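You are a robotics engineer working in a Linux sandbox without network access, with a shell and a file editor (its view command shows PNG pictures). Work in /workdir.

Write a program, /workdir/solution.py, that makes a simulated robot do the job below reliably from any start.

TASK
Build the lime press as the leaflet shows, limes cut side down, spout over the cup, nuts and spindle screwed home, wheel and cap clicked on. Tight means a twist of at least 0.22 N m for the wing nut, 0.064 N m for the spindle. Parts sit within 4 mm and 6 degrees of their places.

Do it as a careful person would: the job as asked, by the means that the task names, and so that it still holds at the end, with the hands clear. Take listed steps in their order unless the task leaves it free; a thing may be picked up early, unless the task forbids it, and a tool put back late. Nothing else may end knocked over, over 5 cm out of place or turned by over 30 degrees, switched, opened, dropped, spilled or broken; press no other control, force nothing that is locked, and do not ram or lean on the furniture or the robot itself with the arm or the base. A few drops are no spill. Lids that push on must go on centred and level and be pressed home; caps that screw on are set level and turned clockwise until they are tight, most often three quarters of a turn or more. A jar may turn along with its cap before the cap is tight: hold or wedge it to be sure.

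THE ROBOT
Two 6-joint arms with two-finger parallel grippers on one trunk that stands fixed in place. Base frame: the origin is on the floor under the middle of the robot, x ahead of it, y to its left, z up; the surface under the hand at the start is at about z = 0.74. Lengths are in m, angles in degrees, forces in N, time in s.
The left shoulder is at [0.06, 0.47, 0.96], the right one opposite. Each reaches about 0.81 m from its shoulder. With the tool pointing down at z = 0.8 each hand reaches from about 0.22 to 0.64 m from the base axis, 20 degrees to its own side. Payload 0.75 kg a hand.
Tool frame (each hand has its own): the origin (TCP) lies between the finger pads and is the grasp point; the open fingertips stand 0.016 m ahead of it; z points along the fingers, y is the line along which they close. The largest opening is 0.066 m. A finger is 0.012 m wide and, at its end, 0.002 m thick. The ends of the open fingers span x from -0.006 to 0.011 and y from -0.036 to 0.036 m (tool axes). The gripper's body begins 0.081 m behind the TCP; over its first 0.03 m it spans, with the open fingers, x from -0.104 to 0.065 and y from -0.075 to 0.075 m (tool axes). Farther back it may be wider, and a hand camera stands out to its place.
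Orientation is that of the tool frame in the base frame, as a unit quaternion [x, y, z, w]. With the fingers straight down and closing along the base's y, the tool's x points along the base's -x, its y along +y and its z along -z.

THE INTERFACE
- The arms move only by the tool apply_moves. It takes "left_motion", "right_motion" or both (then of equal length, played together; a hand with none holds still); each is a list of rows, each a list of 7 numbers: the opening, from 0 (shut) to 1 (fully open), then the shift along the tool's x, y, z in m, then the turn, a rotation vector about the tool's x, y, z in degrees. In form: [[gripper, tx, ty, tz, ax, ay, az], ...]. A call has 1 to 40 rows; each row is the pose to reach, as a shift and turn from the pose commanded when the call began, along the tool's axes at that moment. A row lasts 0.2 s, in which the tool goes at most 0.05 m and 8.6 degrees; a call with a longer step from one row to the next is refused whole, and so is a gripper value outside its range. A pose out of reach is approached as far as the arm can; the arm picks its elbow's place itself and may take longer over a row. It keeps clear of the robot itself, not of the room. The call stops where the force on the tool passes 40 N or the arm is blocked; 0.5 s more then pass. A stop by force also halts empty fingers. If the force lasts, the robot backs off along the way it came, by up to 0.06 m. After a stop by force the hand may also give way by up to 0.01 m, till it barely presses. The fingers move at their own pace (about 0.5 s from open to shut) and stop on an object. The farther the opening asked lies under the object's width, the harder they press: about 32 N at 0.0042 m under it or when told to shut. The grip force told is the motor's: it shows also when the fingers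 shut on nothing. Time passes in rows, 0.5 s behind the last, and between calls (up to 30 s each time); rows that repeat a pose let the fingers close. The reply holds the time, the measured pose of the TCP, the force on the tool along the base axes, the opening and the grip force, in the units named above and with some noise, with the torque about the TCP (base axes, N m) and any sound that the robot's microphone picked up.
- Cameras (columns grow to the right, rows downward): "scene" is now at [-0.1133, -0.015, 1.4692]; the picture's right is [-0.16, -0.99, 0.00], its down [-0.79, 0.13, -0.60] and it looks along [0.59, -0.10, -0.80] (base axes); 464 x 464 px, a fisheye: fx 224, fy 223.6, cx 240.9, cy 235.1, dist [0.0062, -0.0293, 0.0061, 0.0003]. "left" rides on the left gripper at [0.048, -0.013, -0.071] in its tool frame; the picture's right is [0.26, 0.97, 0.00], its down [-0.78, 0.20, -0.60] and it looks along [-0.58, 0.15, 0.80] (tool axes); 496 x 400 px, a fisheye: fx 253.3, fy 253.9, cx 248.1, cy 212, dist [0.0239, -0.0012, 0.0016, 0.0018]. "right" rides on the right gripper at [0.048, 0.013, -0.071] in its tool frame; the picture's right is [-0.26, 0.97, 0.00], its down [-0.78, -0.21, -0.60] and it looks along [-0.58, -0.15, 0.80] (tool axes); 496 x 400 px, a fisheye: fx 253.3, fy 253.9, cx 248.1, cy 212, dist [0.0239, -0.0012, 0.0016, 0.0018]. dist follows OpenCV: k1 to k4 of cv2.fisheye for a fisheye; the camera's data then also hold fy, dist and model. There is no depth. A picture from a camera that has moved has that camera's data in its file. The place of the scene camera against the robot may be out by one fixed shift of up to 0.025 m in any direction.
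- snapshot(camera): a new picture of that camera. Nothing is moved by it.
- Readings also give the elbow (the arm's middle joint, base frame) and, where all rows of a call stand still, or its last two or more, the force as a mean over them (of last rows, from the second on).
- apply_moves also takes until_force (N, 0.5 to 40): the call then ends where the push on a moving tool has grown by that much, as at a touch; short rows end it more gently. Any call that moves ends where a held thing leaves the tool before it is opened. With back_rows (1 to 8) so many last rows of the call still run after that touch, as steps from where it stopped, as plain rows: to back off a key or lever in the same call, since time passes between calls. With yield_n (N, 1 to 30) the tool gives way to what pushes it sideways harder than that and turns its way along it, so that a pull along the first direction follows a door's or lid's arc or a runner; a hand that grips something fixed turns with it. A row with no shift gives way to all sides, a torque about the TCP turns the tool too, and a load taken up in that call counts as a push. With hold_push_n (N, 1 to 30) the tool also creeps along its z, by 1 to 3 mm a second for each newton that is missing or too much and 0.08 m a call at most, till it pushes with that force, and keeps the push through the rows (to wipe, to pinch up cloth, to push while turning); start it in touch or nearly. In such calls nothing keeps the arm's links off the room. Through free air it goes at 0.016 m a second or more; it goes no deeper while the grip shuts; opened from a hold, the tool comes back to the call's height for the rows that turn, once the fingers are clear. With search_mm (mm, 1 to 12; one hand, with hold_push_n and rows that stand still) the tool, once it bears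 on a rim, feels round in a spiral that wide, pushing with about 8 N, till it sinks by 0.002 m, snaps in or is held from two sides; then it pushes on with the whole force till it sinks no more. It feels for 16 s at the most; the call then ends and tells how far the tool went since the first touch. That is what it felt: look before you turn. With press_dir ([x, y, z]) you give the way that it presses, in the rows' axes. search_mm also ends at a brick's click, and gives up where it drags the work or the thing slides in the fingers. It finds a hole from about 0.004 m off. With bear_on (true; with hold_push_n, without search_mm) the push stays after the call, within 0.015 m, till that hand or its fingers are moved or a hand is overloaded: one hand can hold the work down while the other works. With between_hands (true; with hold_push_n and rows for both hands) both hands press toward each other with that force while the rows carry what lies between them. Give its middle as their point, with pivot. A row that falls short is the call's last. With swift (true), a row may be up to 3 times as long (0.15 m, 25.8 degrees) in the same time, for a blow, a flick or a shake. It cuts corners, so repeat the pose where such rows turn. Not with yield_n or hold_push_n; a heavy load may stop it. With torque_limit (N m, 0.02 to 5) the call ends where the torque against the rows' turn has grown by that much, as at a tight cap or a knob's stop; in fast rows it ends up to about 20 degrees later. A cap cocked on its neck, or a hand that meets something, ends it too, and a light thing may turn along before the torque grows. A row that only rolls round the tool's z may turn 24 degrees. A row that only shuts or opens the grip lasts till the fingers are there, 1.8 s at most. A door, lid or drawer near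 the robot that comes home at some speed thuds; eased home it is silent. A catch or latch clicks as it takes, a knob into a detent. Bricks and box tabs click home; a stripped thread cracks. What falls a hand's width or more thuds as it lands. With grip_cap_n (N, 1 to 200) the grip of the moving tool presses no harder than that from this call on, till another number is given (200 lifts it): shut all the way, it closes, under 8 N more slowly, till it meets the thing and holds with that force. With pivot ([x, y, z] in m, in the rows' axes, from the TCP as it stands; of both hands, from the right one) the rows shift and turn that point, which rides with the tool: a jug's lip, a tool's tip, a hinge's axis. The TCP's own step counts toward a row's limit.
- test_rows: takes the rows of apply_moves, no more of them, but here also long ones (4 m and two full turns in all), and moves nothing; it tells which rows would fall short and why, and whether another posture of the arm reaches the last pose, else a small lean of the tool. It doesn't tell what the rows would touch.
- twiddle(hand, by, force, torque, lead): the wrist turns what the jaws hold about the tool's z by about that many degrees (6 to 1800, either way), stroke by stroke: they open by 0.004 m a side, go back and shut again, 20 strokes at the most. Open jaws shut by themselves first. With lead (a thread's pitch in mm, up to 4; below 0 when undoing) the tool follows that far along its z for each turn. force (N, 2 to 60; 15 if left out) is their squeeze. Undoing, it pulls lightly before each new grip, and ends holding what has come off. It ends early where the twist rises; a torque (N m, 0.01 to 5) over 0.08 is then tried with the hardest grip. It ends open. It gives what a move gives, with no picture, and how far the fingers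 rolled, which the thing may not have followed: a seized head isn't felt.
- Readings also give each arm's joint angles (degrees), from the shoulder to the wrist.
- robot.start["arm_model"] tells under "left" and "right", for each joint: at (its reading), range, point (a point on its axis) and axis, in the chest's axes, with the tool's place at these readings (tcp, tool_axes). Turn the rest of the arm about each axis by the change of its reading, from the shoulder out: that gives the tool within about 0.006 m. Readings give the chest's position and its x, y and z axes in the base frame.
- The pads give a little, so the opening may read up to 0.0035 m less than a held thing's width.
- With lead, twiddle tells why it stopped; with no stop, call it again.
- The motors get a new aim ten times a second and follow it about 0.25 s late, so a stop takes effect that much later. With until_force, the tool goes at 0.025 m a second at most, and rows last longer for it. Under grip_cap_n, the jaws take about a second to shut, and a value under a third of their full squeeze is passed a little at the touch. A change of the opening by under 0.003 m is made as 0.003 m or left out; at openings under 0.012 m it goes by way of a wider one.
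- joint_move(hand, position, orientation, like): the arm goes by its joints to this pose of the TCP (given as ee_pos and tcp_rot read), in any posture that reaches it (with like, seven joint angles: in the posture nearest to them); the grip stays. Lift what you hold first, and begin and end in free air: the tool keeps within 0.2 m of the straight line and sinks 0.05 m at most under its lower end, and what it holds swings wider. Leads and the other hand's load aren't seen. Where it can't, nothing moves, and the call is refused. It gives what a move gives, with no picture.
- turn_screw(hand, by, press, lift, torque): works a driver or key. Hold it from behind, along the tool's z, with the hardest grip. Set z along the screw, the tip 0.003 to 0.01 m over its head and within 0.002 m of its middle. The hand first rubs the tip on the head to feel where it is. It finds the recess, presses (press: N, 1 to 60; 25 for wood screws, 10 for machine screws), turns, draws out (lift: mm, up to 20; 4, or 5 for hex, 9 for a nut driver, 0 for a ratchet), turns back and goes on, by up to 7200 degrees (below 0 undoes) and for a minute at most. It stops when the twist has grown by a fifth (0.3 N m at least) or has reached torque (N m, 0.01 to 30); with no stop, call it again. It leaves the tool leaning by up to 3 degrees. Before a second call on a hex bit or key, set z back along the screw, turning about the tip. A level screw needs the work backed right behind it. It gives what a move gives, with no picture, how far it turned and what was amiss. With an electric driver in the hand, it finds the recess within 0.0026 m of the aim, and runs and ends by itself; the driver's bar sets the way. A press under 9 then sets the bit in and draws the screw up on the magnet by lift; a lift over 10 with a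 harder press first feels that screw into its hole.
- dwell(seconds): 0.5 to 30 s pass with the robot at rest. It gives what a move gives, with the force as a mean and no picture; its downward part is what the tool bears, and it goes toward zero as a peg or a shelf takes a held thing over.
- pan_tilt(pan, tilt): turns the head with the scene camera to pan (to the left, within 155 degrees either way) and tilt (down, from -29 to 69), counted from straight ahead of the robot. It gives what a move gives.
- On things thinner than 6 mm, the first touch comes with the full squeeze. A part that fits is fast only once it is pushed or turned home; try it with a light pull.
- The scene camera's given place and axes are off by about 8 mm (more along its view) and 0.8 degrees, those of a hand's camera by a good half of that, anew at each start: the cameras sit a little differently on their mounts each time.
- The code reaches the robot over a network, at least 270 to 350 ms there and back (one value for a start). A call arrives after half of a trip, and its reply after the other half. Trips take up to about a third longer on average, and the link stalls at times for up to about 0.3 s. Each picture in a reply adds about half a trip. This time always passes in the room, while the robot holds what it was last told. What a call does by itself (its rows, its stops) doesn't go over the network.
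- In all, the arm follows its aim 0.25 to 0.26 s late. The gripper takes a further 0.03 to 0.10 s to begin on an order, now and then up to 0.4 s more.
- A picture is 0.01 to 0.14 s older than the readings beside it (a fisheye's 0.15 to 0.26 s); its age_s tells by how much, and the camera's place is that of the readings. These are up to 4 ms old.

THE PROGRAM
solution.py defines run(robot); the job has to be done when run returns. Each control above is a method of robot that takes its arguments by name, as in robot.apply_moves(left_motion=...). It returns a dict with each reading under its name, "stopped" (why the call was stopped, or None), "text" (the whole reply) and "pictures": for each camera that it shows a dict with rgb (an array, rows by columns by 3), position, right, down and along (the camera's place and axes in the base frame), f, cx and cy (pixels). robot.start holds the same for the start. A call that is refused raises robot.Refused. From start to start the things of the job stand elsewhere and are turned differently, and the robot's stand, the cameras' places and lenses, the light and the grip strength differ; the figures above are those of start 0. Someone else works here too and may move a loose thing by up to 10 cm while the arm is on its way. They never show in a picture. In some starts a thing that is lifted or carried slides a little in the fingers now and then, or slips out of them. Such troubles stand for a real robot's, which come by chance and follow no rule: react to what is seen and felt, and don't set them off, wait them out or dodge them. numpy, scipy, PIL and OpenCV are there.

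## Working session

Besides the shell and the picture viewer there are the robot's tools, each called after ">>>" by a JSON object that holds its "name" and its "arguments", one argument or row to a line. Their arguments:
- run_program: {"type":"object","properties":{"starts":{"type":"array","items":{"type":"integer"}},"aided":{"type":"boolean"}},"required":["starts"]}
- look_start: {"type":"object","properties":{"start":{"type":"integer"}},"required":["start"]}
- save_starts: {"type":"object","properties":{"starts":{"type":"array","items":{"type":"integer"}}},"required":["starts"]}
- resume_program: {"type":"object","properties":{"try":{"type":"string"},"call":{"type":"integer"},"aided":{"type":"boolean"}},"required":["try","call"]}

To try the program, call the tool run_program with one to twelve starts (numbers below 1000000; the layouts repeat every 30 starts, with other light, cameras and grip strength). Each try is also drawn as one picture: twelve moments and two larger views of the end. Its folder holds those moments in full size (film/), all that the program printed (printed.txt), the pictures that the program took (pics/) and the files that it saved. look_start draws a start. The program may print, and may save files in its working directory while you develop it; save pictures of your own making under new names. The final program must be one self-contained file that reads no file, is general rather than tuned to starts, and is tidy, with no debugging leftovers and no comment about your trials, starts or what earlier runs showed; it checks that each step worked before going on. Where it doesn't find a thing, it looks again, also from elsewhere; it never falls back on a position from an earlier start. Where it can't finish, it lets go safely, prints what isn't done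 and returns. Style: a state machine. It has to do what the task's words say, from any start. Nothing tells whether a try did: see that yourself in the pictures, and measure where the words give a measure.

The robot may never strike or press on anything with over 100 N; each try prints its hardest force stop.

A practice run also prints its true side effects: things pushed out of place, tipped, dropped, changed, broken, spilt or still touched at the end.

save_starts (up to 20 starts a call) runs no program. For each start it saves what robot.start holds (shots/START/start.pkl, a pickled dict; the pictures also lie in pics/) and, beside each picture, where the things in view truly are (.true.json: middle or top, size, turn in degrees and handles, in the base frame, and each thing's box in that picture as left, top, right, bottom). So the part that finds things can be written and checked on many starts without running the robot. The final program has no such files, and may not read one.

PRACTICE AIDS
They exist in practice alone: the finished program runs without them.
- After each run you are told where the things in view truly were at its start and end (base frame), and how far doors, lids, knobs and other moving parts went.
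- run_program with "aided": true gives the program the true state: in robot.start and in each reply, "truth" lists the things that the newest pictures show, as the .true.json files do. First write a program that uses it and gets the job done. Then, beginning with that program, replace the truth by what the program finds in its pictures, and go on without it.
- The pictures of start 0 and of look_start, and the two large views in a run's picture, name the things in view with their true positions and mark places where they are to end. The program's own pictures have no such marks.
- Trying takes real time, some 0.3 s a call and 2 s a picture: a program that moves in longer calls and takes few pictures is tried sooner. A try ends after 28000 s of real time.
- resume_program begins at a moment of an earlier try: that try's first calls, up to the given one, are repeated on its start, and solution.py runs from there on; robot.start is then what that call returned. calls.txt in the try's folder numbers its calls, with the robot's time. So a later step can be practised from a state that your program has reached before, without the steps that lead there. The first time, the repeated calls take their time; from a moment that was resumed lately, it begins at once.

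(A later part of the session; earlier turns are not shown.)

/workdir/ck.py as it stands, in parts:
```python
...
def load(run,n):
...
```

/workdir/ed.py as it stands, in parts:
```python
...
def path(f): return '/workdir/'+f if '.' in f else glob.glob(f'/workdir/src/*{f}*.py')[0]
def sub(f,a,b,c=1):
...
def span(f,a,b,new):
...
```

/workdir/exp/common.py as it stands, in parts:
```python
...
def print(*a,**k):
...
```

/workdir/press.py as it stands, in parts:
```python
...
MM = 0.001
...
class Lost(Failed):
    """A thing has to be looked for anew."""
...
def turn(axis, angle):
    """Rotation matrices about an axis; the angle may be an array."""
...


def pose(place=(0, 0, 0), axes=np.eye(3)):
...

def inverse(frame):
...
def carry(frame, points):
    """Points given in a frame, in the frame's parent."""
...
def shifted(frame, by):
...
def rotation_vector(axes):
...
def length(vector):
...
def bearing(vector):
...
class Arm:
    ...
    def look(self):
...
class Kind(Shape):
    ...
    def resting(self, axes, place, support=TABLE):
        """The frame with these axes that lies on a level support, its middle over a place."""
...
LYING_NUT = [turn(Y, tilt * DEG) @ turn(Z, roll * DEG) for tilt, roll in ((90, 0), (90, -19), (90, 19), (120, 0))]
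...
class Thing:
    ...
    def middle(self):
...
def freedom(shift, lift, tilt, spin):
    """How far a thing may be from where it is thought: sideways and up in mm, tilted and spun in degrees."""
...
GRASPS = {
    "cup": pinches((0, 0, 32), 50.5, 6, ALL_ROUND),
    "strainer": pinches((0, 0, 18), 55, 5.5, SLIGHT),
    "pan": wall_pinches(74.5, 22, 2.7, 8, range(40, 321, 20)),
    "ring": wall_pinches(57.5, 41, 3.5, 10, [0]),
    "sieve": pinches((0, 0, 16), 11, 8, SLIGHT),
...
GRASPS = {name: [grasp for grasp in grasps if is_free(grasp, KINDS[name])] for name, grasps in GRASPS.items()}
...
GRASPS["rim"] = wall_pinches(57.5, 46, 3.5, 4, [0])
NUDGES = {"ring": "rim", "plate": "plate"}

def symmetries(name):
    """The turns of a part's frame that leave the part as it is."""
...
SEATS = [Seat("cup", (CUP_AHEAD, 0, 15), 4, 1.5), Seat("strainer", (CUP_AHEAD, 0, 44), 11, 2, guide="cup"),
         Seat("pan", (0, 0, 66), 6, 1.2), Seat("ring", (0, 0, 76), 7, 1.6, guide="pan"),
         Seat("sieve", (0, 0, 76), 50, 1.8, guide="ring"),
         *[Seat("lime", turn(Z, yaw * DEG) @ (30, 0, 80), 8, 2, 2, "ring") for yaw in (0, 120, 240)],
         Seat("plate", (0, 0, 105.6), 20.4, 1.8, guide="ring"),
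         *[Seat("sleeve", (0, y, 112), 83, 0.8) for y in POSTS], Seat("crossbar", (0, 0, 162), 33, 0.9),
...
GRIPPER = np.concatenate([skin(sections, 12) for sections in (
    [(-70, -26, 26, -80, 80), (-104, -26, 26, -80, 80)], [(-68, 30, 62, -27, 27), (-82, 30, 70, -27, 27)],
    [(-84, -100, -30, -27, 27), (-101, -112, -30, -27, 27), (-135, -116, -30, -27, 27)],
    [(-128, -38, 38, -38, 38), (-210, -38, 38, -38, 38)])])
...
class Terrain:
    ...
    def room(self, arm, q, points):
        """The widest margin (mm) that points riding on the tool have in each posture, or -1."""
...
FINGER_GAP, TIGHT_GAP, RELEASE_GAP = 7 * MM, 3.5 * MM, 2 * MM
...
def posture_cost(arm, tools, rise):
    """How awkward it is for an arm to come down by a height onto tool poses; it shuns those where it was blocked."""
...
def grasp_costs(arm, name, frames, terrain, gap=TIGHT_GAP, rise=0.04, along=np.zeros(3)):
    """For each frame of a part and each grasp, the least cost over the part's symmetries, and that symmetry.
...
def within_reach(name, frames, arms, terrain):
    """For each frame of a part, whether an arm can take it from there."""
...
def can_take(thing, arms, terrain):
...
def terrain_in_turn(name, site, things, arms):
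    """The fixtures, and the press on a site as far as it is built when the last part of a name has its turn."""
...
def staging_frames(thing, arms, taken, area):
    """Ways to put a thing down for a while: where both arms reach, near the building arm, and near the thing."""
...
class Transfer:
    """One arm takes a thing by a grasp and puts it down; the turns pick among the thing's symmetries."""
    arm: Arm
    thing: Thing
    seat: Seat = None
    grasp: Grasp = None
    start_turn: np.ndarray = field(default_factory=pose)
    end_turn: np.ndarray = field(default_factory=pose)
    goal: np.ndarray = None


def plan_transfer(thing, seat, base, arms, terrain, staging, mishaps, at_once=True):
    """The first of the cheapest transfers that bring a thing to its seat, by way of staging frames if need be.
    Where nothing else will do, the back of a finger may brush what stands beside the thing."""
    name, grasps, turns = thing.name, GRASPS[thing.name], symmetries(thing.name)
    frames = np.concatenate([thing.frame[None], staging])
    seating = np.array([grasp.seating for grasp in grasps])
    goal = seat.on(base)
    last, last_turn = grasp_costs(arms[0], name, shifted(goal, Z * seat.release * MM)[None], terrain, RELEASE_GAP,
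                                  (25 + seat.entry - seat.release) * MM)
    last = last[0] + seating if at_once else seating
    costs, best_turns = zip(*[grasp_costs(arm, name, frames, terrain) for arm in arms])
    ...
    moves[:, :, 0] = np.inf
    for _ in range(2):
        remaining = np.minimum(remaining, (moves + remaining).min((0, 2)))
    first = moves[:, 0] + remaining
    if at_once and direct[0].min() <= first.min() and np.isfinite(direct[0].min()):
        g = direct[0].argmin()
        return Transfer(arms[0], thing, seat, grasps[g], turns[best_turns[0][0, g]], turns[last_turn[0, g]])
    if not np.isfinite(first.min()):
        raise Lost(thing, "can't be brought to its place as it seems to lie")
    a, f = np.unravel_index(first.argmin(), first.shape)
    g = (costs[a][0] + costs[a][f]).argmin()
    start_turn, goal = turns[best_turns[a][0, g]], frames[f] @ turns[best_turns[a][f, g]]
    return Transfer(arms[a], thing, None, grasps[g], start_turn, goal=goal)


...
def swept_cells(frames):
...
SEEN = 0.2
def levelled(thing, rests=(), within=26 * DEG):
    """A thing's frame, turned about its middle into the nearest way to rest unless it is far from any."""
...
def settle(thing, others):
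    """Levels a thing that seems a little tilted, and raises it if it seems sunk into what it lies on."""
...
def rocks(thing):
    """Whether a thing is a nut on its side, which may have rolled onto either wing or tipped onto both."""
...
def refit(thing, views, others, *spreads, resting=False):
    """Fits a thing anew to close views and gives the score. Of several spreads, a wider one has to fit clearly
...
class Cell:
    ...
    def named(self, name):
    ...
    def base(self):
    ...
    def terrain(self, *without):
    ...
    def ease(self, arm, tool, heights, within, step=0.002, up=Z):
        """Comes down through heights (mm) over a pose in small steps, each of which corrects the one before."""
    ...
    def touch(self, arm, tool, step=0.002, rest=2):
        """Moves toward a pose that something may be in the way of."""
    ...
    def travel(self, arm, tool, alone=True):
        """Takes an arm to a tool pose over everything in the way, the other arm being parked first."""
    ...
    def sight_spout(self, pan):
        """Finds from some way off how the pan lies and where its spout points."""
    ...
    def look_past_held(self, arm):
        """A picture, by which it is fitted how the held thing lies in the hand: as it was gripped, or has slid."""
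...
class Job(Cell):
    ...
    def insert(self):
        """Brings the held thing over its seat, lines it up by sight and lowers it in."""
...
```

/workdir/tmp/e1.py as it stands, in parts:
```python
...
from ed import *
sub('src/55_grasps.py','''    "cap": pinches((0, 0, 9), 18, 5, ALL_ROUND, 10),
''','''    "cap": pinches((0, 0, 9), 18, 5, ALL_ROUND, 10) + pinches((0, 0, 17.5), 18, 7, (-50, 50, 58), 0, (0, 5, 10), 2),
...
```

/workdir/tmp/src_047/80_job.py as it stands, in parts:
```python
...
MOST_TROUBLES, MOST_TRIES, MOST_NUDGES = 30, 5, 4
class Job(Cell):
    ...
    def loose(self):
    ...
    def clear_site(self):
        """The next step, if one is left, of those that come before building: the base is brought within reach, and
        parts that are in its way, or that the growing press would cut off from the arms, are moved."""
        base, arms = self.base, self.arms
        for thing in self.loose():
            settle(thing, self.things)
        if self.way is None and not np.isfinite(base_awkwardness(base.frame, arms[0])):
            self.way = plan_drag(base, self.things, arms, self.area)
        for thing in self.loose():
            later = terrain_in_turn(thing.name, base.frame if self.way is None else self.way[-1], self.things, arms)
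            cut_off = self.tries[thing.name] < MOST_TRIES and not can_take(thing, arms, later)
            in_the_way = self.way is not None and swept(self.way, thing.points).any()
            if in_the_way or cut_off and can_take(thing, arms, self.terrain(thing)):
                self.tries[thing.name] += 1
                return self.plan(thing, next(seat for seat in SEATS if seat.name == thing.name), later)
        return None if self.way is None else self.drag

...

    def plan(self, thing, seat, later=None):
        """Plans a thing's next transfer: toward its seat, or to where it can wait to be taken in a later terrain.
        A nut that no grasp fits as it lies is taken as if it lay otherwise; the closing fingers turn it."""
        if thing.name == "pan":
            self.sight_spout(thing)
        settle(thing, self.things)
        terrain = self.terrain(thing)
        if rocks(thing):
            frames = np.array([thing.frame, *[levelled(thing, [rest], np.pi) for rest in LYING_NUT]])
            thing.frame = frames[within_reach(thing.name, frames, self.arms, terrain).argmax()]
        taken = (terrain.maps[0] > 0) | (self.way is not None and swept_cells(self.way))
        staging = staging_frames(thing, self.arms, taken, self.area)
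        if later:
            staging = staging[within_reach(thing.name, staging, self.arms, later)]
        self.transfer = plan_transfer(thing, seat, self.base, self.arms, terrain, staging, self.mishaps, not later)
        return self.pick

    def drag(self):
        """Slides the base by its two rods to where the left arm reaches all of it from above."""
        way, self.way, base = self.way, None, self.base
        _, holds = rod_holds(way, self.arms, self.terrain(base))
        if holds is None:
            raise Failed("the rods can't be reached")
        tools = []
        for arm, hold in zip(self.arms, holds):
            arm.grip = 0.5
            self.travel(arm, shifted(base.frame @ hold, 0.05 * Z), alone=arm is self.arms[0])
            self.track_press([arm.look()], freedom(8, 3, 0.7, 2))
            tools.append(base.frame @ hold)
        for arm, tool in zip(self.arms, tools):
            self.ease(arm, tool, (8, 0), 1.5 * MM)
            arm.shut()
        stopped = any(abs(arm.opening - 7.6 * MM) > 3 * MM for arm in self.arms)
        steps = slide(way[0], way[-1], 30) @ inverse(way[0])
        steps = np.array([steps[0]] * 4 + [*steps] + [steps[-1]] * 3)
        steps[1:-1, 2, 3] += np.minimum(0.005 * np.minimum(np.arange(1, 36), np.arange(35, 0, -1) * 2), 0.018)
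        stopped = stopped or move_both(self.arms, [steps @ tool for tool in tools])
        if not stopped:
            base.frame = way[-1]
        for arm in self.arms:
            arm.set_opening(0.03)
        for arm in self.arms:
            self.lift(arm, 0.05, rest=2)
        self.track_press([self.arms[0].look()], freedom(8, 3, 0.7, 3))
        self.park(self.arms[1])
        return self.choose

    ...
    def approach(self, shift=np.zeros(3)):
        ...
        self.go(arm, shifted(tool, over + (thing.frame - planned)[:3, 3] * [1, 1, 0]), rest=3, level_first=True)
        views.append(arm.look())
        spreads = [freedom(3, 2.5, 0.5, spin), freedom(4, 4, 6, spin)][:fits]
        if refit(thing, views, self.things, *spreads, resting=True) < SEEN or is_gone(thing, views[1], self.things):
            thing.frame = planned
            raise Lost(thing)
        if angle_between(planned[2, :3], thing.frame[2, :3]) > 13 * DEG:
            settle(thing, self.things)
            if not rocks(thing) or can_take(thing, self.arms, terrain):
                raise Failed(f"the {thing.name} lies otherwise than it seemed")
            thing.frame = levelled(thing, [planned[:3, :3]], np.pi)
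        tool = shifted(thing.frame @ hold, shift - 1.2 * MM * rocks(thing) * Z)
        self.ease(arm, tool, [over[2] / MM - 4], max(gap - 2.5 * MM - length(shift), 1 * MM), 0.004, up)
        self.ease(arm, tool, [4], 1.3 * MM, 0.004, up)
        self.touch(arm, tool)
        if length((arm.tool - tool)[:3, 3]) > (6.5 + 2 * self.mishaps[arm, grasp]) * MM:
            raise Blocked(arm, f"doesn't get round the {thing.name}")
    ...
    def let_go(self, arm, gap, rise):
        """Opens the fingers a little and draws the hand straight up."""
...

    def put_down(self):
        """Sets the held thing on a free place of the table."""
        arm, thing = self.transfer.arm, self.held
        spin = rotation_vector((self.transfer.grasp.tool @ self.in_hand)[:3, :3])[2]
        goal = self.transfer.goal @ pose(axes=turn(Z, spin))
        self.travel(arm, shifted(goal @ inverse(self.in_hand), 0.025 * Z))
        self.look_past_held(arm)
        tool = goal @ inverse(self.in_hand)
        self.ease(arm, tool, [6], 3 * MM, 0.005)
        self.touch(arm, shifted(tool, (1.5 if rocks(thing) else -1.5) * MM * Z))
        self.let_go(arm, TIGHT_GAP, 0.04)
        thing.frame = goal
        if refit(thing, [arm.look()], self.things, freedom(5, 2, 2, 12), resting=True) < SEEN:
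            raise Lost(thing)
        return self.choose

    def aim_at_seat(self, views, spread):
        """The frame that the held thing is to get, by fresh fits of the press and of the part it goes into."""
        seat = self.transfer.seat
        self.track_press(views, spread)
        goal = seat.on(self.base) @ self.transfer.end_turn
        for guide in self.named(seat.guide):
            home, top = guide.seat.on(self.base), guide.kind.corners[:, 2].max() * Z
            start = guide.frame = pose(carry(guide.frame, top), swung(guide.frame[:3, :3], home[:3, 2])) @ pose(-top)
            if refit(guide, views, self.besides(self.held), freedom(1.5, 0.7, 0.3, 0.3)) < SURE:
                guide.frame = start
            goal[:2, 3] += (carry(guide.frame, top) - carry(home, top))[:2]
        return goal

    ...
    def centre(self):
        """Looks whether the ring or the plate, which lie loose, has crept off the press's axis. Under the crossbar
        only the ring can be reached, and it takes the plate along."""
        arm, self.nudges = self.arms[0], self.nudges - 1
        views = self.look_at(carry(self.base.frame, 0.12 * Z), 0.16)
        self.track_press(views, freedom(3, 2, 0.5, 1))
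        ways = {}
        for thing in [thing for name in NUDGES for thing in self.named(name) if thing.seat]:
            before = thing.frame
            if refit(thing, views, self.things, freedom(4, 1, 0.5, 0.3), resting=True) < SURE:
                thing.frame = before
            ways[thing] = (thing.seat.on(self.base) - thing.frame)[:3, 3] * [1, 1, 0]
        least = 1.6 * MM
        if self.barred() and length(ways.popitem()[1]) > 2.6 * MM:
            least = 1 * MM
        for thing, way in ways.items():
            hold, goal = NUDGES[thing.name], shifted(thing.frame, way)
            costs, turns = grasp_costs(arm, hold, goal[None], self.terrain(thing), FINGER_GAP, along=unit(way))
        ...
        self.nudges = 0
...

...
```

View /workdir/tmp/a.png

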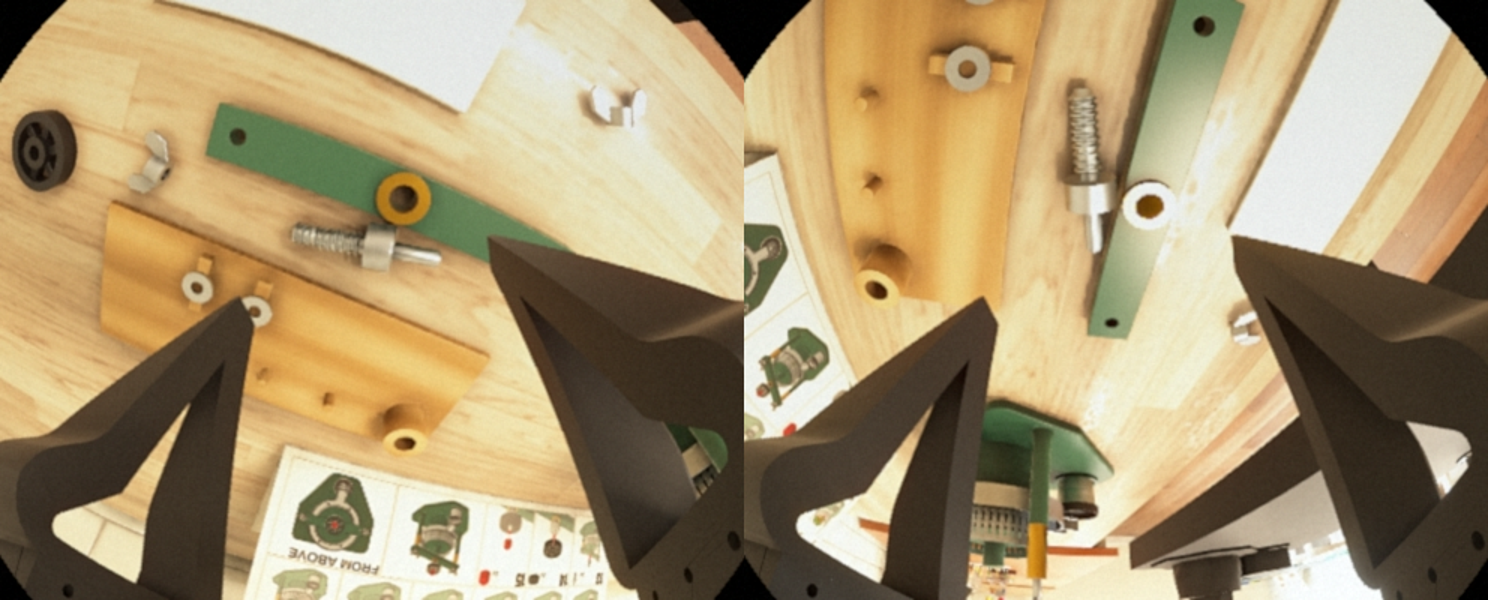

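```bash
cd /workdir; cat > /tmp/t31.py <<'E'
import sys; sys.path.insert(0,'/workdir')
from ck import *
def cls(fr):
    if fr[2,2]>.8: return 'U'
    return f"{np.degrees(np.arccos(fr[2,2])):.0f}/{np.degrees(np.arctan(-fr[2,1]/fr[2,0])):+.0f}"
for n in (564,570,579,586,621,625):
    job=load('047.100',n)
    for nut in job.named('nut'):
        if length(nut.middle[:2]-(0.594,0))>.03: continue
        settle(nut,job.things)
        terr=job.terrain(nut)
        print(n,nut.middle.round(4),cls(nut.frame),'yaw',round(np.degrees(bearing(nut.frame[:3,2]))),[ (a.side,len(a.snags)) for a in job.arms])
        frames = np.array([nut.frame, *[levelled(nut, [rest], np.pi) for rest in LYING_NUT]])
        print('  reach',within_reach('nut',frames,job.arms,terr),[cls(f) for f in frames])
        for f in frames:
            nut.frame=f
            staging=staging_frames(nut,job.arms,terr.maps[0]>0,job.area)
            c=grasp_costs(job.arms[1],'nut',np.concatenate([f[None],staging]),terr)[0]
            gs=np.flatnonzero(np.isfinite(c[0]))
            print('   ',cls(f),[(g,round(GRASPS['nut'][g].width/MM),round(c[0,g]),int(np.isfinite(c[1:,g]).sum())) for g in gs])
E
python3 /tmp/t31.py
```

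```text
564 [ 0.595 -0.001  0.758] 90/+0 yaw -14 [('left', 0), ('right', 0)]
  reach [ True  True False  True False] ['90/+0', '90/-0', '90/-19', '90/+19', '120/+0']
    90/+0 [(np.int64(78), 34, 9, 44), (np.int64(80), 34, 8, 20), (np.int64(93), 34, 9, 43), (np.int64(95), 34, 9, 26), (np.int64(122), 34, 12, 44), (np.int64(124), 34, 11, 17), (np.int64(135), 34, 10, 39)]
    90/-0 [(np.int64(78), 34, 9, 44), (np.int64(80), 34, 8, 20), (np.int64(93), 34, 9, 43), (np.int64(95), 34, 9, 26), (np.int64(122), 34, 12, 44), (np.int64(124), 34, 11, 17), (np.int64(135), 34, 10, 39)]
    90/-19 []
    90/+19 [(np.int64(91), 34, 11, 0), (np.int64(133), 34, 13, 0)]
    120/+0 []
570 [ 0.592 -0.005  0.757] 90/+19 yaw -15 [('left', 0), ('right', 0)]
  reach [ True  True False  True False] ['90/+19', '90/-0', '90/-19', '90/+19', '120/-0']
    90/+19 [(np.int64(91), 34, 12, 0)]
    90/-0 [(np.int64(78), 34, 9, 50), (np.int64(80), 34, 9, 23), (np.int64(91), 34, 9, 62), (np.int64(93), 34, 8, 49), (np.int64(95), 34, 8, 31), (np.int64(122), 34, 11, 50), (np.int64(124), 34, 11, 20), (np.int64(133), 34, 10, 57), (np.int64(135), 34, 10, 45)]
    90/-19 []
    90/+19 [(np.int64(91), 34, 12, 0)]
    120/-0 []
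621 [ 0.596 -0.006  0.754] 90/+0 yaw -17 [('left', 0), ('right', 0)]
  reach [ True  True False False False] ['90/+0', '90/-0', '90/-19', '90/+19', '120/+0']
    90/+0 [(np.int64(78), 34, 11, 50), (np.int64(80), 34, 9, 23), (np.int64(93), 34, 10, 49), (np.int64(95), 34, 9, 31), (np.int64(122), 34, 12, 50), (np.int64(124), 34, 11, 20), (np.int64(135), 34, 11, 45)]
    90/-0 [(np.int64(78), 34, 11, 50), (np.int64(80), 34, 9, 23), (np.int64(93), 34, 10, 49), (np.int64(95), 34, 9, 31), (np.int64(122), 34, 12, 50), (np.int64(124), 34, 11, 20), (np.int64(135), 34, 11, 45)]
    90/-19 []
    90/+19 []
    120/+0 []
625 [ 0.592 -0.003  0.756] 90/+19 yaw -14 [('left', 0), ('right', 0)]
  reach [ True  True False  True False] ['90/+19', '90/-0', '90/-19', '90/+19', '120/-0']
    90/+19 [(np.int64(91), 34, 16, 0), (np.int64(133), 34, 14, 0)]
    90/-0 [(np.int64(78), 34, 10, 50), (np.int64(80), 34, 9, 23), (np.int64(93), 34, 9, 49), (np.int64(95), 34, 9, 31), (np.int64(122), 34, 10, 50), (np.int64(124), 34, 11, 20), (np.int64(133), 34, 11, 57), (np.int64(135), 34, 10, 45)]
    90/-19 []
    90/+19 [(np.int64(91), 34, 16, 0), (np.int64(133), 34, 14, 0)]
    120/-0 []
```

```bash
cd /workdir; python3 tr.py 047.106 | tail -6 | cut -c1-900; cat src/10_arm.py | sed -n 1,225p
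```

```text
523 right washer stage w21 lean10. |534 put_down.
541 left washer seat w21 lean0. |551 insert.. |562 check CHECK washer [ 0. 0.4 -0.5] [-0.1 -0. 0. ] True
566 right washer stage w21 lean10. |576 put_down.
583 left washer seat w21 lean0. |594 insert.. |605 check CHECK washer [ 0.3 0.1 -0.1] [ 0.2 -0. 0. ] True
609 right nut stage w38 lean136. |619 put_down ['stopped in row 12 (right hand): the held thing left the tool; the co PRINT put_down: the nut has slipped out of the fingers |620 recover |622 search |629 locate [] missing []
634 right nut stage w39 lean134. |644 put_down PRINT put_down: the right arm can't reach |646 recover |647 put_down PRINT put_down: the right arm has no free way |647 recover |648 put_down PRINT put_down: the right arm has no free way |648 recover |649 put_down PRINT put_down: the right arm has no free way |649 recover |650 put_down PRINT put_down: the right arm has no free way |650 recover |651 put_down PRINT put_down: the right arm has no free way |651 recover |652 put_down PRINT put_down: the right arm has no free way |652 recover |653 put_down PRINT put_down: the right arm has no free way |653 recover |654 put_down PRINT put_down: the right arm has no free way |654 recover |655 put_down PRINT put_down: the right arm has no free way |655 recover |655 put_down PRINT put_down: the right arm has no free way |655 recover |655 put_down PRINT put_down: the right arm has no free way PRINT cl


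# ---------------------------------------------------------------- arms

UPPER_ARM = np.array([0.05955, 0, 0.3])
FOREARM = 0.3
HAND = 0.1997
FULL_OPENING, FULL_SQUEEZE = 0.066, 200
JOINT_LOW = np.array([-120, -100, 22, -130, 6, -170]) * DEG
JOINT_HIGH = np.array([120, 71, 172, 130, 122, 170]) * DEG
WRIST_REACH = 0.585
BEARING, STIFFNESS = 9, 0.9 / MM
STICKING = np.array([0.12, 0.74, 0.37, 0.1, 0.19, 0.15]) * DEG
DROOP = np.array([(0, 0.1, 0, 0, 0.07, 0), (0, 0.165, 0.135, 1, 0.7, 0)]) * DEG


def chain(shoulder, q):
    """Elbow, wrist, joint axes and tool pose for joint angles q (..., 6)."""
    q = np.moveaxis(np.asarray(q), -1, 0)
    waist = turn(Z, q[0])
    elbow = shoulder + waist @ turn(Y, q[1]) @ UPPER_ARM
    fore = waist @ turn(Y, q[1] + q[2])
    wrist = elbow + FOREARM * fore[..., 2]
    rolled = fore @ turn(Z, q[3])
    tool = rolled @ turn(Y, q[4]) @ turn(Z, q[5])
    axes = np.stack([waist[..., 2], waist[..., 1], waist[..., 1],
                     fore[..., 2], rolled[..., 1], tool[..., 2]], -2)
    return elbow, wrist, axes, pose(wrist + HAND * tool[..., 2], tool)


def joints_for(shoulder, tool):
    """Joint angles for tool poses, with the elbow up and the wrist bent down; NaN where they are out of reach."""
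    wrist = tool[..., :3, 3] - HAND * tool[..., :3, 2] - shoulder
    upper, bend = length(UPPER_ARM), np.arctan2(UPPER_ARM[0], UPPER_ARM[2])
    cosine = (length(wrist) ** 2 - upper ** 2 - FOREARM ** 2) / (2 * upper * FOREARM)
    fold = np.arccos(np.where(np.abs(cosine) <= 1, cosine, np.nan))
    waist = bearing(wrist)
    lift = (np.arctan2(length(wrist[..., :2]), wrist[..., 2]) - bend
            - np.arctan2(FOREARM * np.sin(fold), upper + FOREARM * np.cos(fold)))
    m = np.swapaxes(turn(Z, waist) @ turn(Y, lift + fold + bend), -1, -2) @ tool[..., :3, :3]
    return np.stack([waist, lift, fold + bend, np.arctan2(m[..., 1, 2], m[..., 0, 2]),
                     np.arccos(np.clip(m[..., 2, 2], -1, 1)), np.arctan2(m[..., 2, 1], -m[..., 2, 0])], -1)


def joint_margin(q):
    """Angle left to the nearest joint limit, the stretched elbow or the straight wrist."""
    return np.nan_to_num(np.minimum(q - JOINT_LOW, JOINT_HIGH - q).min(-1), nan=-1)


def jacobian(shoulder, q):
    elbow, wrist, axes, tool = chain(shoulder, q)
    pivots = np.array([shoulder, shoulder, elbow, wrist, wrist, wrist])
    return np.hstack([np.cross(axes, tool[:3, 3] - pivots), axes]).T


def weight_torques(shoulder, q):
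    """Rough torque of the arm's own weight about each joint."""
    elbow, wrist, axes, tool = chain(shoulder, q)
    hand = wrist + 0.1 * tool[..., :3, 2]
    at_wrist = 6.0 * (hand - wrist)
    at_elbow = 6.0 * (hand - elbow) + 4.4 * (wrist - elbow)
    at_shoulder = at_elbow + 17.0 * (elbow - shoulder)
    levers = np.stack([at_shoulder, at_shoulder, at_elbow, at_wrist, at_wrist, at_wrist], -2)
    return (axes * np.cross(levers, -Z)).sum(-1)


class Arm:
    """One arm. Poses are true ones: the motors' offsets and their friction are allowed for."""

    def __init__(self, robot, side):
        self.robot, self.side = robot, side
        self.sign = 1 if side == "left" else -1
        self.shoulder = np.array(robot.start["chest position"]) + [0.06, 0.47 * self.sign, 0]
        self.reading_signs = np.array([-self.sign, 1, 1, -self.sign, 1, -self.sign])
        self.offset, self.sag = np.zeros(6), np.zeros(6)
        self.take_reading(robot.start)
        picture = robot.start["pictures"][side]
        self.mount = inverse(self.tool) @ given_camera(picture)
        self.aim = self.motor.copy()
        self.wanted = self.motor.copy()
        self.heading = np.zeros(6)
        self.learnt_lag = np.zeros(6)
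        self.grip, self.snapped, self.adrift, self.snags = 1.0, False, True, []

    def take_reading(self, reply):
        """Merges the joint, elbow and tool readings into the motors' angles."""
        self.reply = reply
        read = {name: np.array(reply[f"{self.side}_{name}"])
                for name in ("joint angles", "ee_pos", "tcp_rot", "elbow", "opening", "grip_force", "contact_force")}
        q = np.delete(read["joint angles"], 2) * DEG * self.reading_signs
        elbow, _, axes, tool = chain(self.shoulder, q)
        spin = rotation_vector(Rotation.from_quat(read["tcp_rot"]).as_matrix() @ tool[:3, :3].T)
        elbow_slope = np.cross(axes, elbow - self.shoulder).T * [1, 1, 0, 0, 0, 0]
        slope = np.vstack([jacobian(self.shoulder, q), elbow_slope, np.eye(6)])
        miss = np.concatenate([read["ee_pos"] - tool[:3, 3], spin, read["elbow"] - elbow, np.zeros(6)])
        noise = np.repeat([0.1 * MM, 0.05 * DEG, 0.2 * MM, 0.04 * DEG, 0.04 * DEG], 3)
        self.motor = q + np.linalg.lstsq(slope / noise[:, None], miss / noise, rcond=None)[0]
        self.opening, self.squeeze = float(read["opening"]), float(read["grip_force"])
        self.force = read["contact_force"]

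    def true_angles(self, motor):
        return motor + self.offset + self.sag * weight_torques(self.shoulder, motor)

    def motor_angles(self, q):
        return q - self.offset - self.sag * weight_torques(self.shoulder, q - self.offset)

    def tool_at(self, q):
        return chain(self.shoulder, q)[3]

    @property
    def q(self):
        return self.true_angles(self.motor)

    @property
    def tool(self):
        return self.tool_at(self.q)

    @property
    def intended(self):
        return self.tool_at(self.true_angles(self.wanted))

    def solve(self, tool):
        return joints_for(self.shoulder, tool)

    def lag(self, motor, heading):
        """How far the joints stay from their aim after moving the given way."""
        return DROOP[0] + DROOP[1] * weight_torques(self.shoulder, motor) + self.learnt_lag - heading * STICKING

    def play(self, rows, **options):
        """One call of rows; returns why the robot stopped or fell short, or None."""
        self.take_reading(self.robot.apply_moves(**{f"{self.side}_motion": rows}, **options))
        self.listen(self.reply)
        stopped = self.reply["stopped"] or ("out of reach" if "out of reach" in self.reply["text"] else None)
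        if stopped:
            self.lose_aim()
        return stopped

    def listen(self, reply):
        self.snapped = self.snapped or any(sound in str(reply.get("heard")) for sound in ("snap", "click"))

    def send(self, aims, **options):
        """Plays motor aims as rows."""
        tools = self.tool_at(np.array([self.aim, *aims]))
        steps = np.concatenate([tools[:1], *[between(a, b, 0.048, 8.4 * DEG) for a, b in zip(tools, tools[1:])]])
        for first in range(0, len(steps) - 1, 40):
            if stopped := self.play(self.rows(steps[first], steps[first + 1:first + 41]), **options):
                return stopped
        self.aim = aims[-1]
        return None

    def rows(self, start, tools):
        steps = inverse(start) @ tools
        turns = rotation_vector(steps[:, :3, :3]) / DEG
        return np.column_stack([np.full(len(steps), self.grip), steps[:, :3, 3], turns]).tolist()

    def lose_aim(self):
        """After a stop the robot aims at about where it is."""
        self.wanted, self.heading, self.adrift = self.motor.copy(), np.zeros(6), True
        self.aim = self.motor - self.lag(self.motor, self.heading)

    def relax(self):
        """Takes the push off by aiming at where the arm is."""
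        self.wanted, self.heading = self.motor.copy(), np.zeros(6)
        self.send([self.motor - self.lag(self.motor, self.heading)] * 2)

    def aims_for(self, path):
        """Motor aims that make the joints pass through the true angles of a path."""
        aims = []
        for motor in self.motor_angles(np.asarray(path)):
            self.heading = np.clip(self.heading + (motor - self.wanted) / (0.05 * DEG), -1, 1)
            self.wanted = motor
            aims.append(motor - self.lag(motor, self.heading))
        return aims

    def follow(self, path, rest=1, free=True, **options):
        """Moves through true joint angles. A move in free air begins where the arm is, not where it was meant to
        be, and the lag at its end is learnt."""
        if free:
            self.wanted = self.motor.copy()
        aims = self.aims_for(path)
        stopped = self.send(aims + aims[-1:] * rest, **options)
        if free and rest and not stopped and self.force[2] < BEARING:
            miss = np.clip(self.motor - self.wanted, -0.6 * DEG, 0.6 * DEG)
            self.learnt_lag = np.clip(self.learnt_lag + 0.25 * miss, -0.8 * DEG, 0.8 * DEG)
            self.wanted = self.motor.copy()
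        return stopped

    def line(self, start, goal, step=0.02, level_first=False):
        """True joint angles along the straight way between tool poses, or first across and then down."""
        stops = [start, shifted(goal, (start - goal)[2, 3] * Z), goal] if level_first else [start, goal]
        path = self.solve(np.concatenate([between(a, b, step) for a, b in zip(stops, stops[1:])]))
        if joint_margin(path).min() < -3 * DEG:
            raise Failed(f"the {self.side} arm can't reach")
        return path

    def jump(self, q):
        """Goes by the joints to true angles; afterwards the aim is known exactly."""
        self.heading, self.adrift = np.zeros(6), False
        aim = self.motor_angles(q) - self.lag(q, self.heading)
        tool = self.tool_at(aim)
        like = np.insert(aim * self.reading_signs / DEG, 2, 0)
        self.take_reading(self.robot.joint_move(
            hand=self.side, position=tool[:3, 3].tolist(),
            orientation=Rotation.from_matrix(tool[:3, :3]).as_quat().tolist(), like=like.tolist()))
        self.aim, self.wanted = aim, self.motor.copy()

    def roll(self, angle, step, advance=0.0, **options):
        """Sets the fingers, advances along the hand's axis and turns about it."""
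        angles = np.linspace(0, angle, int(abs(angle) / step) + 2)[0 if advance else 1:]
        rows = [[self.grip] + [0] * 6] + [[self.grip, 0, 0, advance, 0, 0, float(angle / DEG)] for angle in angles]
        self.aim, self.wanted = (self.solve(self.tool_at(q) @ pose(advance * Z)) + [0, 0, 0, 0, 0, angle]
                                 for q in (self.aim, self.wanted))
        return self.play(rows, **options)

    def set_opening(self, width, rest=2, **options):
        self.grip = float(np.clip(width / FULL_OPENING, 0, 1))
        self.send([self.aim] * rest, **options)

    def shut(self, force=FULL_SQUEEZE):
        self.set_opening(0, grip_cap_n=force)

    def look(self):
        reply = self.robot.snapshot(camera=self.side)
        self.listen(reply)
        return View(reply["pictures"][self.side], self)
```

```bash
cd /workdir; for s in 73 81 75 82 87 93 109 110; do echo == $s; python3 tr.py 047.$s | grep -E "left (ring|sieve|plate) seat|nudge" | sed -E 's/\[-?[0-9. -]+\] True/ok/g; s/insert\.+//; s/\|[0-9]+ //g' | cut -c1-260; done; cat exp/full.py | head -80
```

```text
== 73
199 left ring seat w4 lean0.  check CHECK ring [0.8 1.3 0.2] ok
224 left sieve seat w11 lean0.  check CHECK sieve [ 1.7 -0.8 -0.3] ok check CHECK pan [0.1 0.6 0.3] ok centre nudge. centre
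404 left plate seat w23 lean0.  check CHECK plate [ 2.2 -1.3 1.2] ok check CHECK pan [-0.4 0.9 0.7] ok centre nudge. centre nudge. centre
864 left nut seat w17 lean0.  screw check CHECK nut [ 0.3 -0.5 -0.1] ok centre nudge. centre
== 81
184 left ring seat w4 lean0.  check CHECK ring [-1.5 0.7 0.4] ok
210 left sieve seat w11 lean0.  check CHECK sieve [ 1.8 -1.1 -0.3] ok check CHECK pan [-0.6 -0.8 0.5] ok centre nudge. centre
391 left plate seat w23 lean0.  check CHECK plate [ 1.6 -0.5 0.9] ok check CHECK pan [-0.7 -0.9 0.2] ok centre
798 left nut seat w17 lean0.  screw check CHECK nut [-0. -0.7 0.2] ok centre nudge. centre nudge. centre
== 75
187 left ring seat w4 lean0.  check CHECK ring [-0.6 -0. -0.5] ok
211 left sieve seat w11 lean0.  check CHECK sieve [-0.2 0.4 -1.3] ok check CHECK pan [ 0. -1. 0.4] ok centre
372 left plate seat w23 lean0.  check CHECK plate [-0.1 -1.1 0.7] ok check CHECK pan [ 0.8 -0.9 0.2] ok centre
== 82
449 left ring seat w4 lean0.  check CHECK ring [-0.3 0.5 0.2] ok
473 left sieve seat w11 lean0.  check CHECK sieve [ 1.6 1.1 -0.5] ok check CHECK pan [-1.2 -0.2 0.4] ok centre
638 left plate seat w23 lean0.  check CHECK plate [1.7 0.3 0.9] ok check CHECK pan [-1. -0.1 0.6] ok centre nudge. centre
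== 87
175 left ring seat w4 lean0.  check CHECK ring [ 0.6 -1.4 0.1] ok
199 left sieve seat w11 lean0.  check CHECK sieve [-1.3 -0.6 -0.4] ok check CHECK pan [ 0.9 -0.7 0.5] ok centre
362 left plate seat w23 lean0.  check CHECK plate [-0.5 0.8 1. ] ok check CHECK pan [ 0.9 -0.9 0.7] ok centre
== 93
197 left ring seat w4 lean0.  check CHECK ring [-0.9 0.9 1. ] ok
222 left sieve seat w11 lean0.  check CHECK sieve [ 0.8 1.6 -0.4] ok check CHECK pan [-0.2 0.6 1. ] ok centre nudge. centre
384 left plate seat w23 lean0.  check CHECK plate [-2.2 -0.5 1.8] ok check CHECK pan [-0.3 0.6 0.4] ok centre nudge. centre
== 109
167 left ring seat w4 lean0.  check CHECK ring [-0.8 0.3 -0.1] ok
192 left sieve seat w11 lean0.  check CHECK sieve [-0.2 -1. -0.8] ok check CHECK pan [0.3 0.1 0.1] ok centre
335 left plate seat w23 lean0.  check CHECK plate [ 1.8 -0.8 0.8] ok check CHECK pan [ 0. -0. -0.3] ok centre nudge. centre
803 left nut seat w17 lean0.  screw check CHECK nut [-0.2 -0.1 -0.2] ok centre nudge. centre
== 110
215 left ring seat w4 lean20.  check CHECK ring [ 0.3 0.9 -0.1] ok
240 left sieve seat w11 lean0.  check CHECK sieve [-0.4 0.2 -0.6] ok check CHECK pan [ 0.7 -0.6 0.3] ok centre
400 left plate seat w23 lean0.  check CHECK plate [-0.4 0.7 1. ] ok check CHECK pan [ 0.6 -0.4 0.2] ok centre
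def run(robot):
    job,state,cfg=begin(robot)
    def stop(job,state):
        return state.__name__==cfg.get('at','insert') and job.transfer.thing.name==cfg.get('until') or job.troubles>cfg.get('troubles',99) or job.robot.n>cfg.get('calls',1e9)
    drive(job,state,stop)
    import resource
    print('clock',job.arms[0].reply['clock'],'calls',job.robot.n,'cpu',round(time.process_time()),'real',round(time.time()-T0),'MB',resource.getrusage(resource.RUSAGE_SELF).ru_maxrss//1024)
```

```bash
cd /workdir; cat ed.py; python3 - <<'E'
from ed import *
sub('60_plan','''    """One arm takes a thing by a grasp and puts it down; the turns pick among the thing's symmetries."""''',
'''    """One arm takes a thing by a grasp and puts it down; the turns pick among the thing's symmetries. A makeshift
    transfer takes a nut as if it lay otherwise than it does: the closing fingers turn it."""''')
sub('60_plan','''    goal: np.ndarray = None

''','''    goal: np.ndarray = None
    makeshift: bool = False

''')
sub('60_plan','''    """The first of the cheapest transfers that bring a thing to its seat, by way of staging frames if need be.
    Where nothing else will do, the back of a finger may brush what stands beside the thing."""''',
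'''    """The first of the cheapest transfers that bring a thing to its seat, by way of staging frames if need be, or
    None. Where nothing else will do, the back of a finger may brush what stands beside the thing."""''')
sub('60_plan','''        raise Lost(thing, "can't be brought to its place as it seems to lie")
''','''        return None
''')
span('80_job','    def plan(self, thing, seat, later=None):','    def drag(self):','''    def plan(self, thing, seat, later=None):
        """Plans a thing's next transfer: toward its seat, or to where it can wait to be taken in a later terrain.
        A thing that is hemmed in has a neighbour moved first."""
        if thing.name == "pan":
            self.sight_spout(thing)
        settle(thing, self.things)
        terrain, seen = self.terrain(thing), thing.frame
        taken = (terrain.maps[0] > 0) | (self.way is not None and swept_cells(self.way))
        for frame in [seen] + [levelled(thing, [rest], np.pi) for rest in LYING_NUT if rocks(thing)]:
            thing.frame = frame
            staging = staging_frames(thing, self.arms, taken, self.area)
            if later:
                staging = staging[within_reach(thing.name, staging, self.arms, later)]
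            self.transfer = plan_transfer(thing, seat, self.base, self.arms, terrain, staging, self.mishaps, not later)
            if self.transfer:
                self.transfer.makeshift = frame is not seen
                return self.pick
        thing.frame = seen
        if neighbour := self.in_the_way_of(thing):
            return self.set_aside(neighbour)
        raise Lost(thing, "can't be brought to its place as it seems to lie")

    def in_the_way_of(self, thing):
        """The loose thing, if there is one, that keeps the fingers from a thing and can itself be taken."""
        def takeable(one, *without):
            return can_take(one, self.arms, self.terrain(one, *without))

        gaps = {other: length(other.middle - thing.middle) - other.kind.radius for other in self.loose()}
        near = [other for other in sorted(gaps, key=gaps.get) if other is not thing and gaps[other] < 0.12]
        if takeable(thing) or not takeable(thing, *near):
            return None
        movable = [other for other in near if self.tries[other.name] < MOST_TRIES and takeable(other)]
        return max(movable, key=lambda other: takeable(thing, other), default=None)

    def in_turn(self, thing):
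        """The terrain that will be there when a thing has its turn."""
        return terrain_in_turn(thing.name, self.base.frame if self.way is None else self.way[-1], self.things, self.arms)

    def set_aside(self, thing):
        self.tries[thing.name] += 1
        return self.plan(thing, next(seat for seat in SEATS if seat.name == thing.name), self.in_turn(thing))

''')
sub('80_job','''            later = terrain_in_turn(thing.name, base.frame if self.way is None else self.way[-1], self.things, arms)
            cut_off = self.tries[thing.name] < MOST_TRIES and not can_take(thing, arms, later)
''','''            cut_off = self.tries[thing.name] < MOST_TRIES and not can_take(thing, arms, self.in_turn(thing))
''')
sub('80_job','''                self.tries[thing.name] += 1
                return self.plan(thing, next(seat for seat in SEATS if seat.name == thing.name), later)
''','''                return self.set_aside(thing)
''')
sub('80_job','''        return terrain_in_turn(thing.name, self.base.frame if self.way is None else self.way[-1], self.things, self.arms)
''','''        site = self.base.frame if self.way is None else self.way[-1]
        return terrain_in_turn(thing.name, site, self.things, self.arms)
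''')
sub('80_job','''            if not rocks(thing) or can_take(thing, self.arms, terrain):''','''            if not (rocks(thing) and self.transfer.makeshift):''')
span('80_job','    def put_down(self):','    def aim_at_seat','''    def resting_place(self):
        """The frame that the held thing is set down in: as planned or, where it has turned so far in the fingers
        that the arm can't make up for it, as it hangs."""
        arm, kind, slip = self.transfer.arm, self.held.kind, self.transfer.grasp.tool @ self.in_hand
        goal = self.transfer.goal @ pose(axes=turn(Z, rotation_vector(slip[:3, :3])[2]))
        q, cost = posture_cost(arm, goal[None] @ inverse(self.in_hand), 0.025)
        if np.isfinite(cost[0]) and self.terrain().room(arm, q, GRIPPER)[0] >= 0:
            return goal
        return kind.resting((self.transfer.goal @ slip)[:3, :3], carry(goal, kind.middle))

    def put_down(self):
        """Sets the held thing on a free place of the table."""
        arm, thing = self.transfer.arm, self.held
        self.travel(arm, shifted(self.resting_place() @ inverse(self.in_hand), 0.025 * Z))
        self.look_past_held(arm)
        goal = self.resting_place()
        tool = goal @ inverse(self.in_hand)
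        self.ease(arm, tool, [6], 3 * MM, 0.005)
        self.touch(arm, shifted(tool, (1.5 if rocks(thing) else -1.5) * MM * Z))
        self.let_go(arm, TIGHT_GAP, 0.04)
        thing.frame = goal
        if refit(thing, [arm.look()], self.things, freedom(5, 2, 2, 12), resting=True) < SEEN:
            raise Lost(thing)
        return self.choose

''')
sub('55_grasps','NUDGES = {"ring": "rim", "plate": "plate"}','NUDGES = {"ring": "rim", "sieve": "sieve", "plate": "plate"}')
sub('80_job','''        """Looks whether the ring or the plate, which lie loose, has crept off the press's axis. Under the crossbar
        only the ring can be reached, and it takes the plate along."""''','''        """Looks whether the ring or the topmost part in it, which lie loose, has crept off the press's axis. Under
        the crossbar only the ring can be reached, and it takes the plate along."""''')
sub('80_job','''        ways = {}
        for thing in [thing for name in NUDGES for thing in self.named(name) if thing.seat]:
''','''        stack, ways = [thing for name in NUDGES for thing in self.named(name) if thing.seat], {}
        for thing in stack[0], stack[-1]:
''')
E
sed -n '/def plan(self/,/def resting_place/p' src/80_job.py | head -60; python3 build.py
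```

```text
import glob
def path(f): return '/workdir/'+f if '.' in f else glob.glob(f'/workdir/src/*{f}*.py')[0]
def sub(f,a,b,c=1):
    f=path(f);s=open(f).read();assert a in s,(f,a);open(f,'w').write(s.replace(a,b) if c==0 else s.replace(a,b,c))
def span(f,a,b,new):
    f=path(f);s=open(f).read();i=s.index(a);j=s.index(b,i+1) if b else len(s);open(f,'w').write(s[:i]+new+s[j:])
    def plan(self, thing, seat, later=None):
        """Plans a thing's next transfer: toward its seat, or to where it can wait to be taken in a later terrain.
        A thing that is hemmed in has a neighbour moved first."""
        if thing.name == "pan":
            self.sight_spout(thing)
        settle(thing, self.things)
        terrain, seen = self.terrain(thing), thing.frame
        taken = (terrain.maps[0] > 0) | (self.way is not None and swept_cells(self.way))
        for frame in [seen] + [levelled(thing, [rest], np.pi) for rest in LYING_NUT if rocks(thing)]:
            thing.frame = frame
            staging = staging_frames(thing, self.arms, taken, self.area)
            if later:
                staging = staging[within_reach(thing.name, staging, self.arms, later)]
            self.transfer = plan_transfer(thing, seat, self.base, self.arms, terrain, staging, self.mishaps, not later)
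            if self.transfer:
                self.transfer.makeshift = frame is not seen
                return self.pick
        thing.frame = seen
        if neighbour := self.in_the_way_of(thing):
            return self.set_aside(neighbour)
        raise Lost(thing, "can't be brought to its place as it seems to lie")

    def in_the_way_of(self, thing):
        """The loose thing, if there is one, that keeps the fingers from a thing and can itself be taken."""
        def takeable(one, *without):
            return can_take(one, self.arms, self.terrain(one, *without))

        gaps = {other: length(other.middle - thing.middle) - other.kind.radius for other in self.loose()}
        near = [other for other in sorted(gaps, key=gaps.get) if other is not thing and gaps[other] < 0.12]
        if takeable(thing) or not takeable(thing, *near):
            return None
        movable = [other for other in near if self.tries[other.name] < MOST_TRIES and takeable(other)]
        return max(movable, key=lambda other: takeable(thing, other), default=None)

    def in_turn(self, thing):
        """The terrain that will be there when a thing has its turn."""
        site = self.base.frame if self.way is None else self.way[-1]
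        return terrain_in_turn(thing.name, site, self.things, self.arms)

    def set_aside(self, thing):
        self.tries[thing.name] += 1
        return self.plan(thing, next(seat for seat in SEATS if seat.name == thing.name), self.in_turn(thing))

    def drag(self):
        """Slides the base by its two rods to where the left arm reaches all of it from above."""
        way, self.way, base = self.way, None, self.base
        _, holds = rod_holds(way, self.arms, self.terrain(base))
        if holds is None:
            raise Failed("the rods can't be reached")
        tools = []
        for arm, hold in zip(self.arms, holds):
            arm.grip = 0.5
            self.travel(arm, shifted(base.frame @ hold, 0.05 * Z), alone=arm is self.arms[0])
            self.track_press([arm.look()], freedom(8, 3, 0.7, 2))
            tools.append(base.frame @ hold)
        for arm, tool in zip(self.arms, tools):
            self.ease(arm, tool, (8, 0), 1.5 * MM)
            arm.shut()
        stopped = any(abs(arm.opening - 7.6 * MM) > 3 * MM for arm in self.arms)
        steps = slide(way[0], way[-1], 30) @ inverse(way[0])
```

```bash
cd /workdir; python3 tr.py 047.109 | grep PRINT | cut -c1-1000; echo; python3 tr.py 047.81 | grep PRINT | cut -c1-1000
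```

```text
601 right nut stage w10 lean50 PRINT pick: the nut lies otherwise than it seemed |606 recover
607 right nut stage w10 lean56 PRINT pick: the right hand was stopped: out of reach |610 recover |611 review
621 right nut stage w10 lean44 PRINT pick: the right hand was stopped: out of reach |625 recover |626 review
632 right nut stage w10 lean50 PRINT pick: the right hand was stopped: out of reach |636 recover |637 review
643 right nut stage w10 lean44 PRINT pick: the right hand was stopped: out of reach |647 recover |648 review
658 right nut stage w10 lean44 PRINT pick: the right hand was stopped: out of reach |662 recover |663 review
669 right nut stage w10 lean56 PRINT pick: the right hand was stopped: out of reach |673 recover |674 review
1052 left cap seat w18 lean0. |1062 insert.. |1072 click... ['heard: snap'] |1078 check CHECK cap [ 0.3 -0.9 0.2] [0. 0.2 0. ] True |1082 finish |1083 report PRINT the press is built PRINT clock 2632.4 calls 1083 cpu 304 real 1989 MB 381

140 left pan seat w3 lean20. ['stopped in row 4 (left hand): the held thing left the tool; the comm PRINT pick: the pan has slipped out of the fingers |149 recover |151 search |156 locate [('spindle', np.float64(0.31)), ('nut', np.float64(0.33)), ('pan', np.float64(0.32))] missing []
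655 right nut stage w39 lean110 PRINT pick: the nut lies otherwise than it seemed |660 recover
771 right nut stage w39 lean55 PRINT pick: the nut lies otherwise than it seemed |776 recover
777 right nut stage w10 lean56 PRINT pick: the nut lies otherwise than it seemed |781 recover
943 left spindle seat w28 lean46. |954 insert ['stopped in row 4 (left hand): the held thing left the tool; the comm PRINT insert: the spindle has slipped out of the fingers |955 recover |957 search |964 locate [('pan', np.float64(0.31))] missing []
1033 right wheel stage w56 lean20 PRINT pick: the wheel lies otherwise than it seemed |1038 recover
1039 right wheel stage w56 lean10 PRINT pick: the wheel lies otherwise than it seemed |1043 recover
1044 right wheel stage w56 lean10 PRINT pick: the right arm can't reach |1048 recover
1049 right wheel stage w56 lean20 PRINT pick: the wheel lies otherwise than it seemed |1053 recover
1054 right wheel stage w56 lean30 PRINT pick: the wheel lies otherwise than it seemed |1058 recover
1126 left cap seat w18 lean0. |1136 insert.. |1149 click. ['heard: snap'] |1153 check CHECK cap [0.7 0.4 0.6] [-0.1 0.3 0. ] True |1157 finish |1158 report PRINT the press is built PRINT clock 2791.1 calls 1158 cpu 317 real 2063 MB 391
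```

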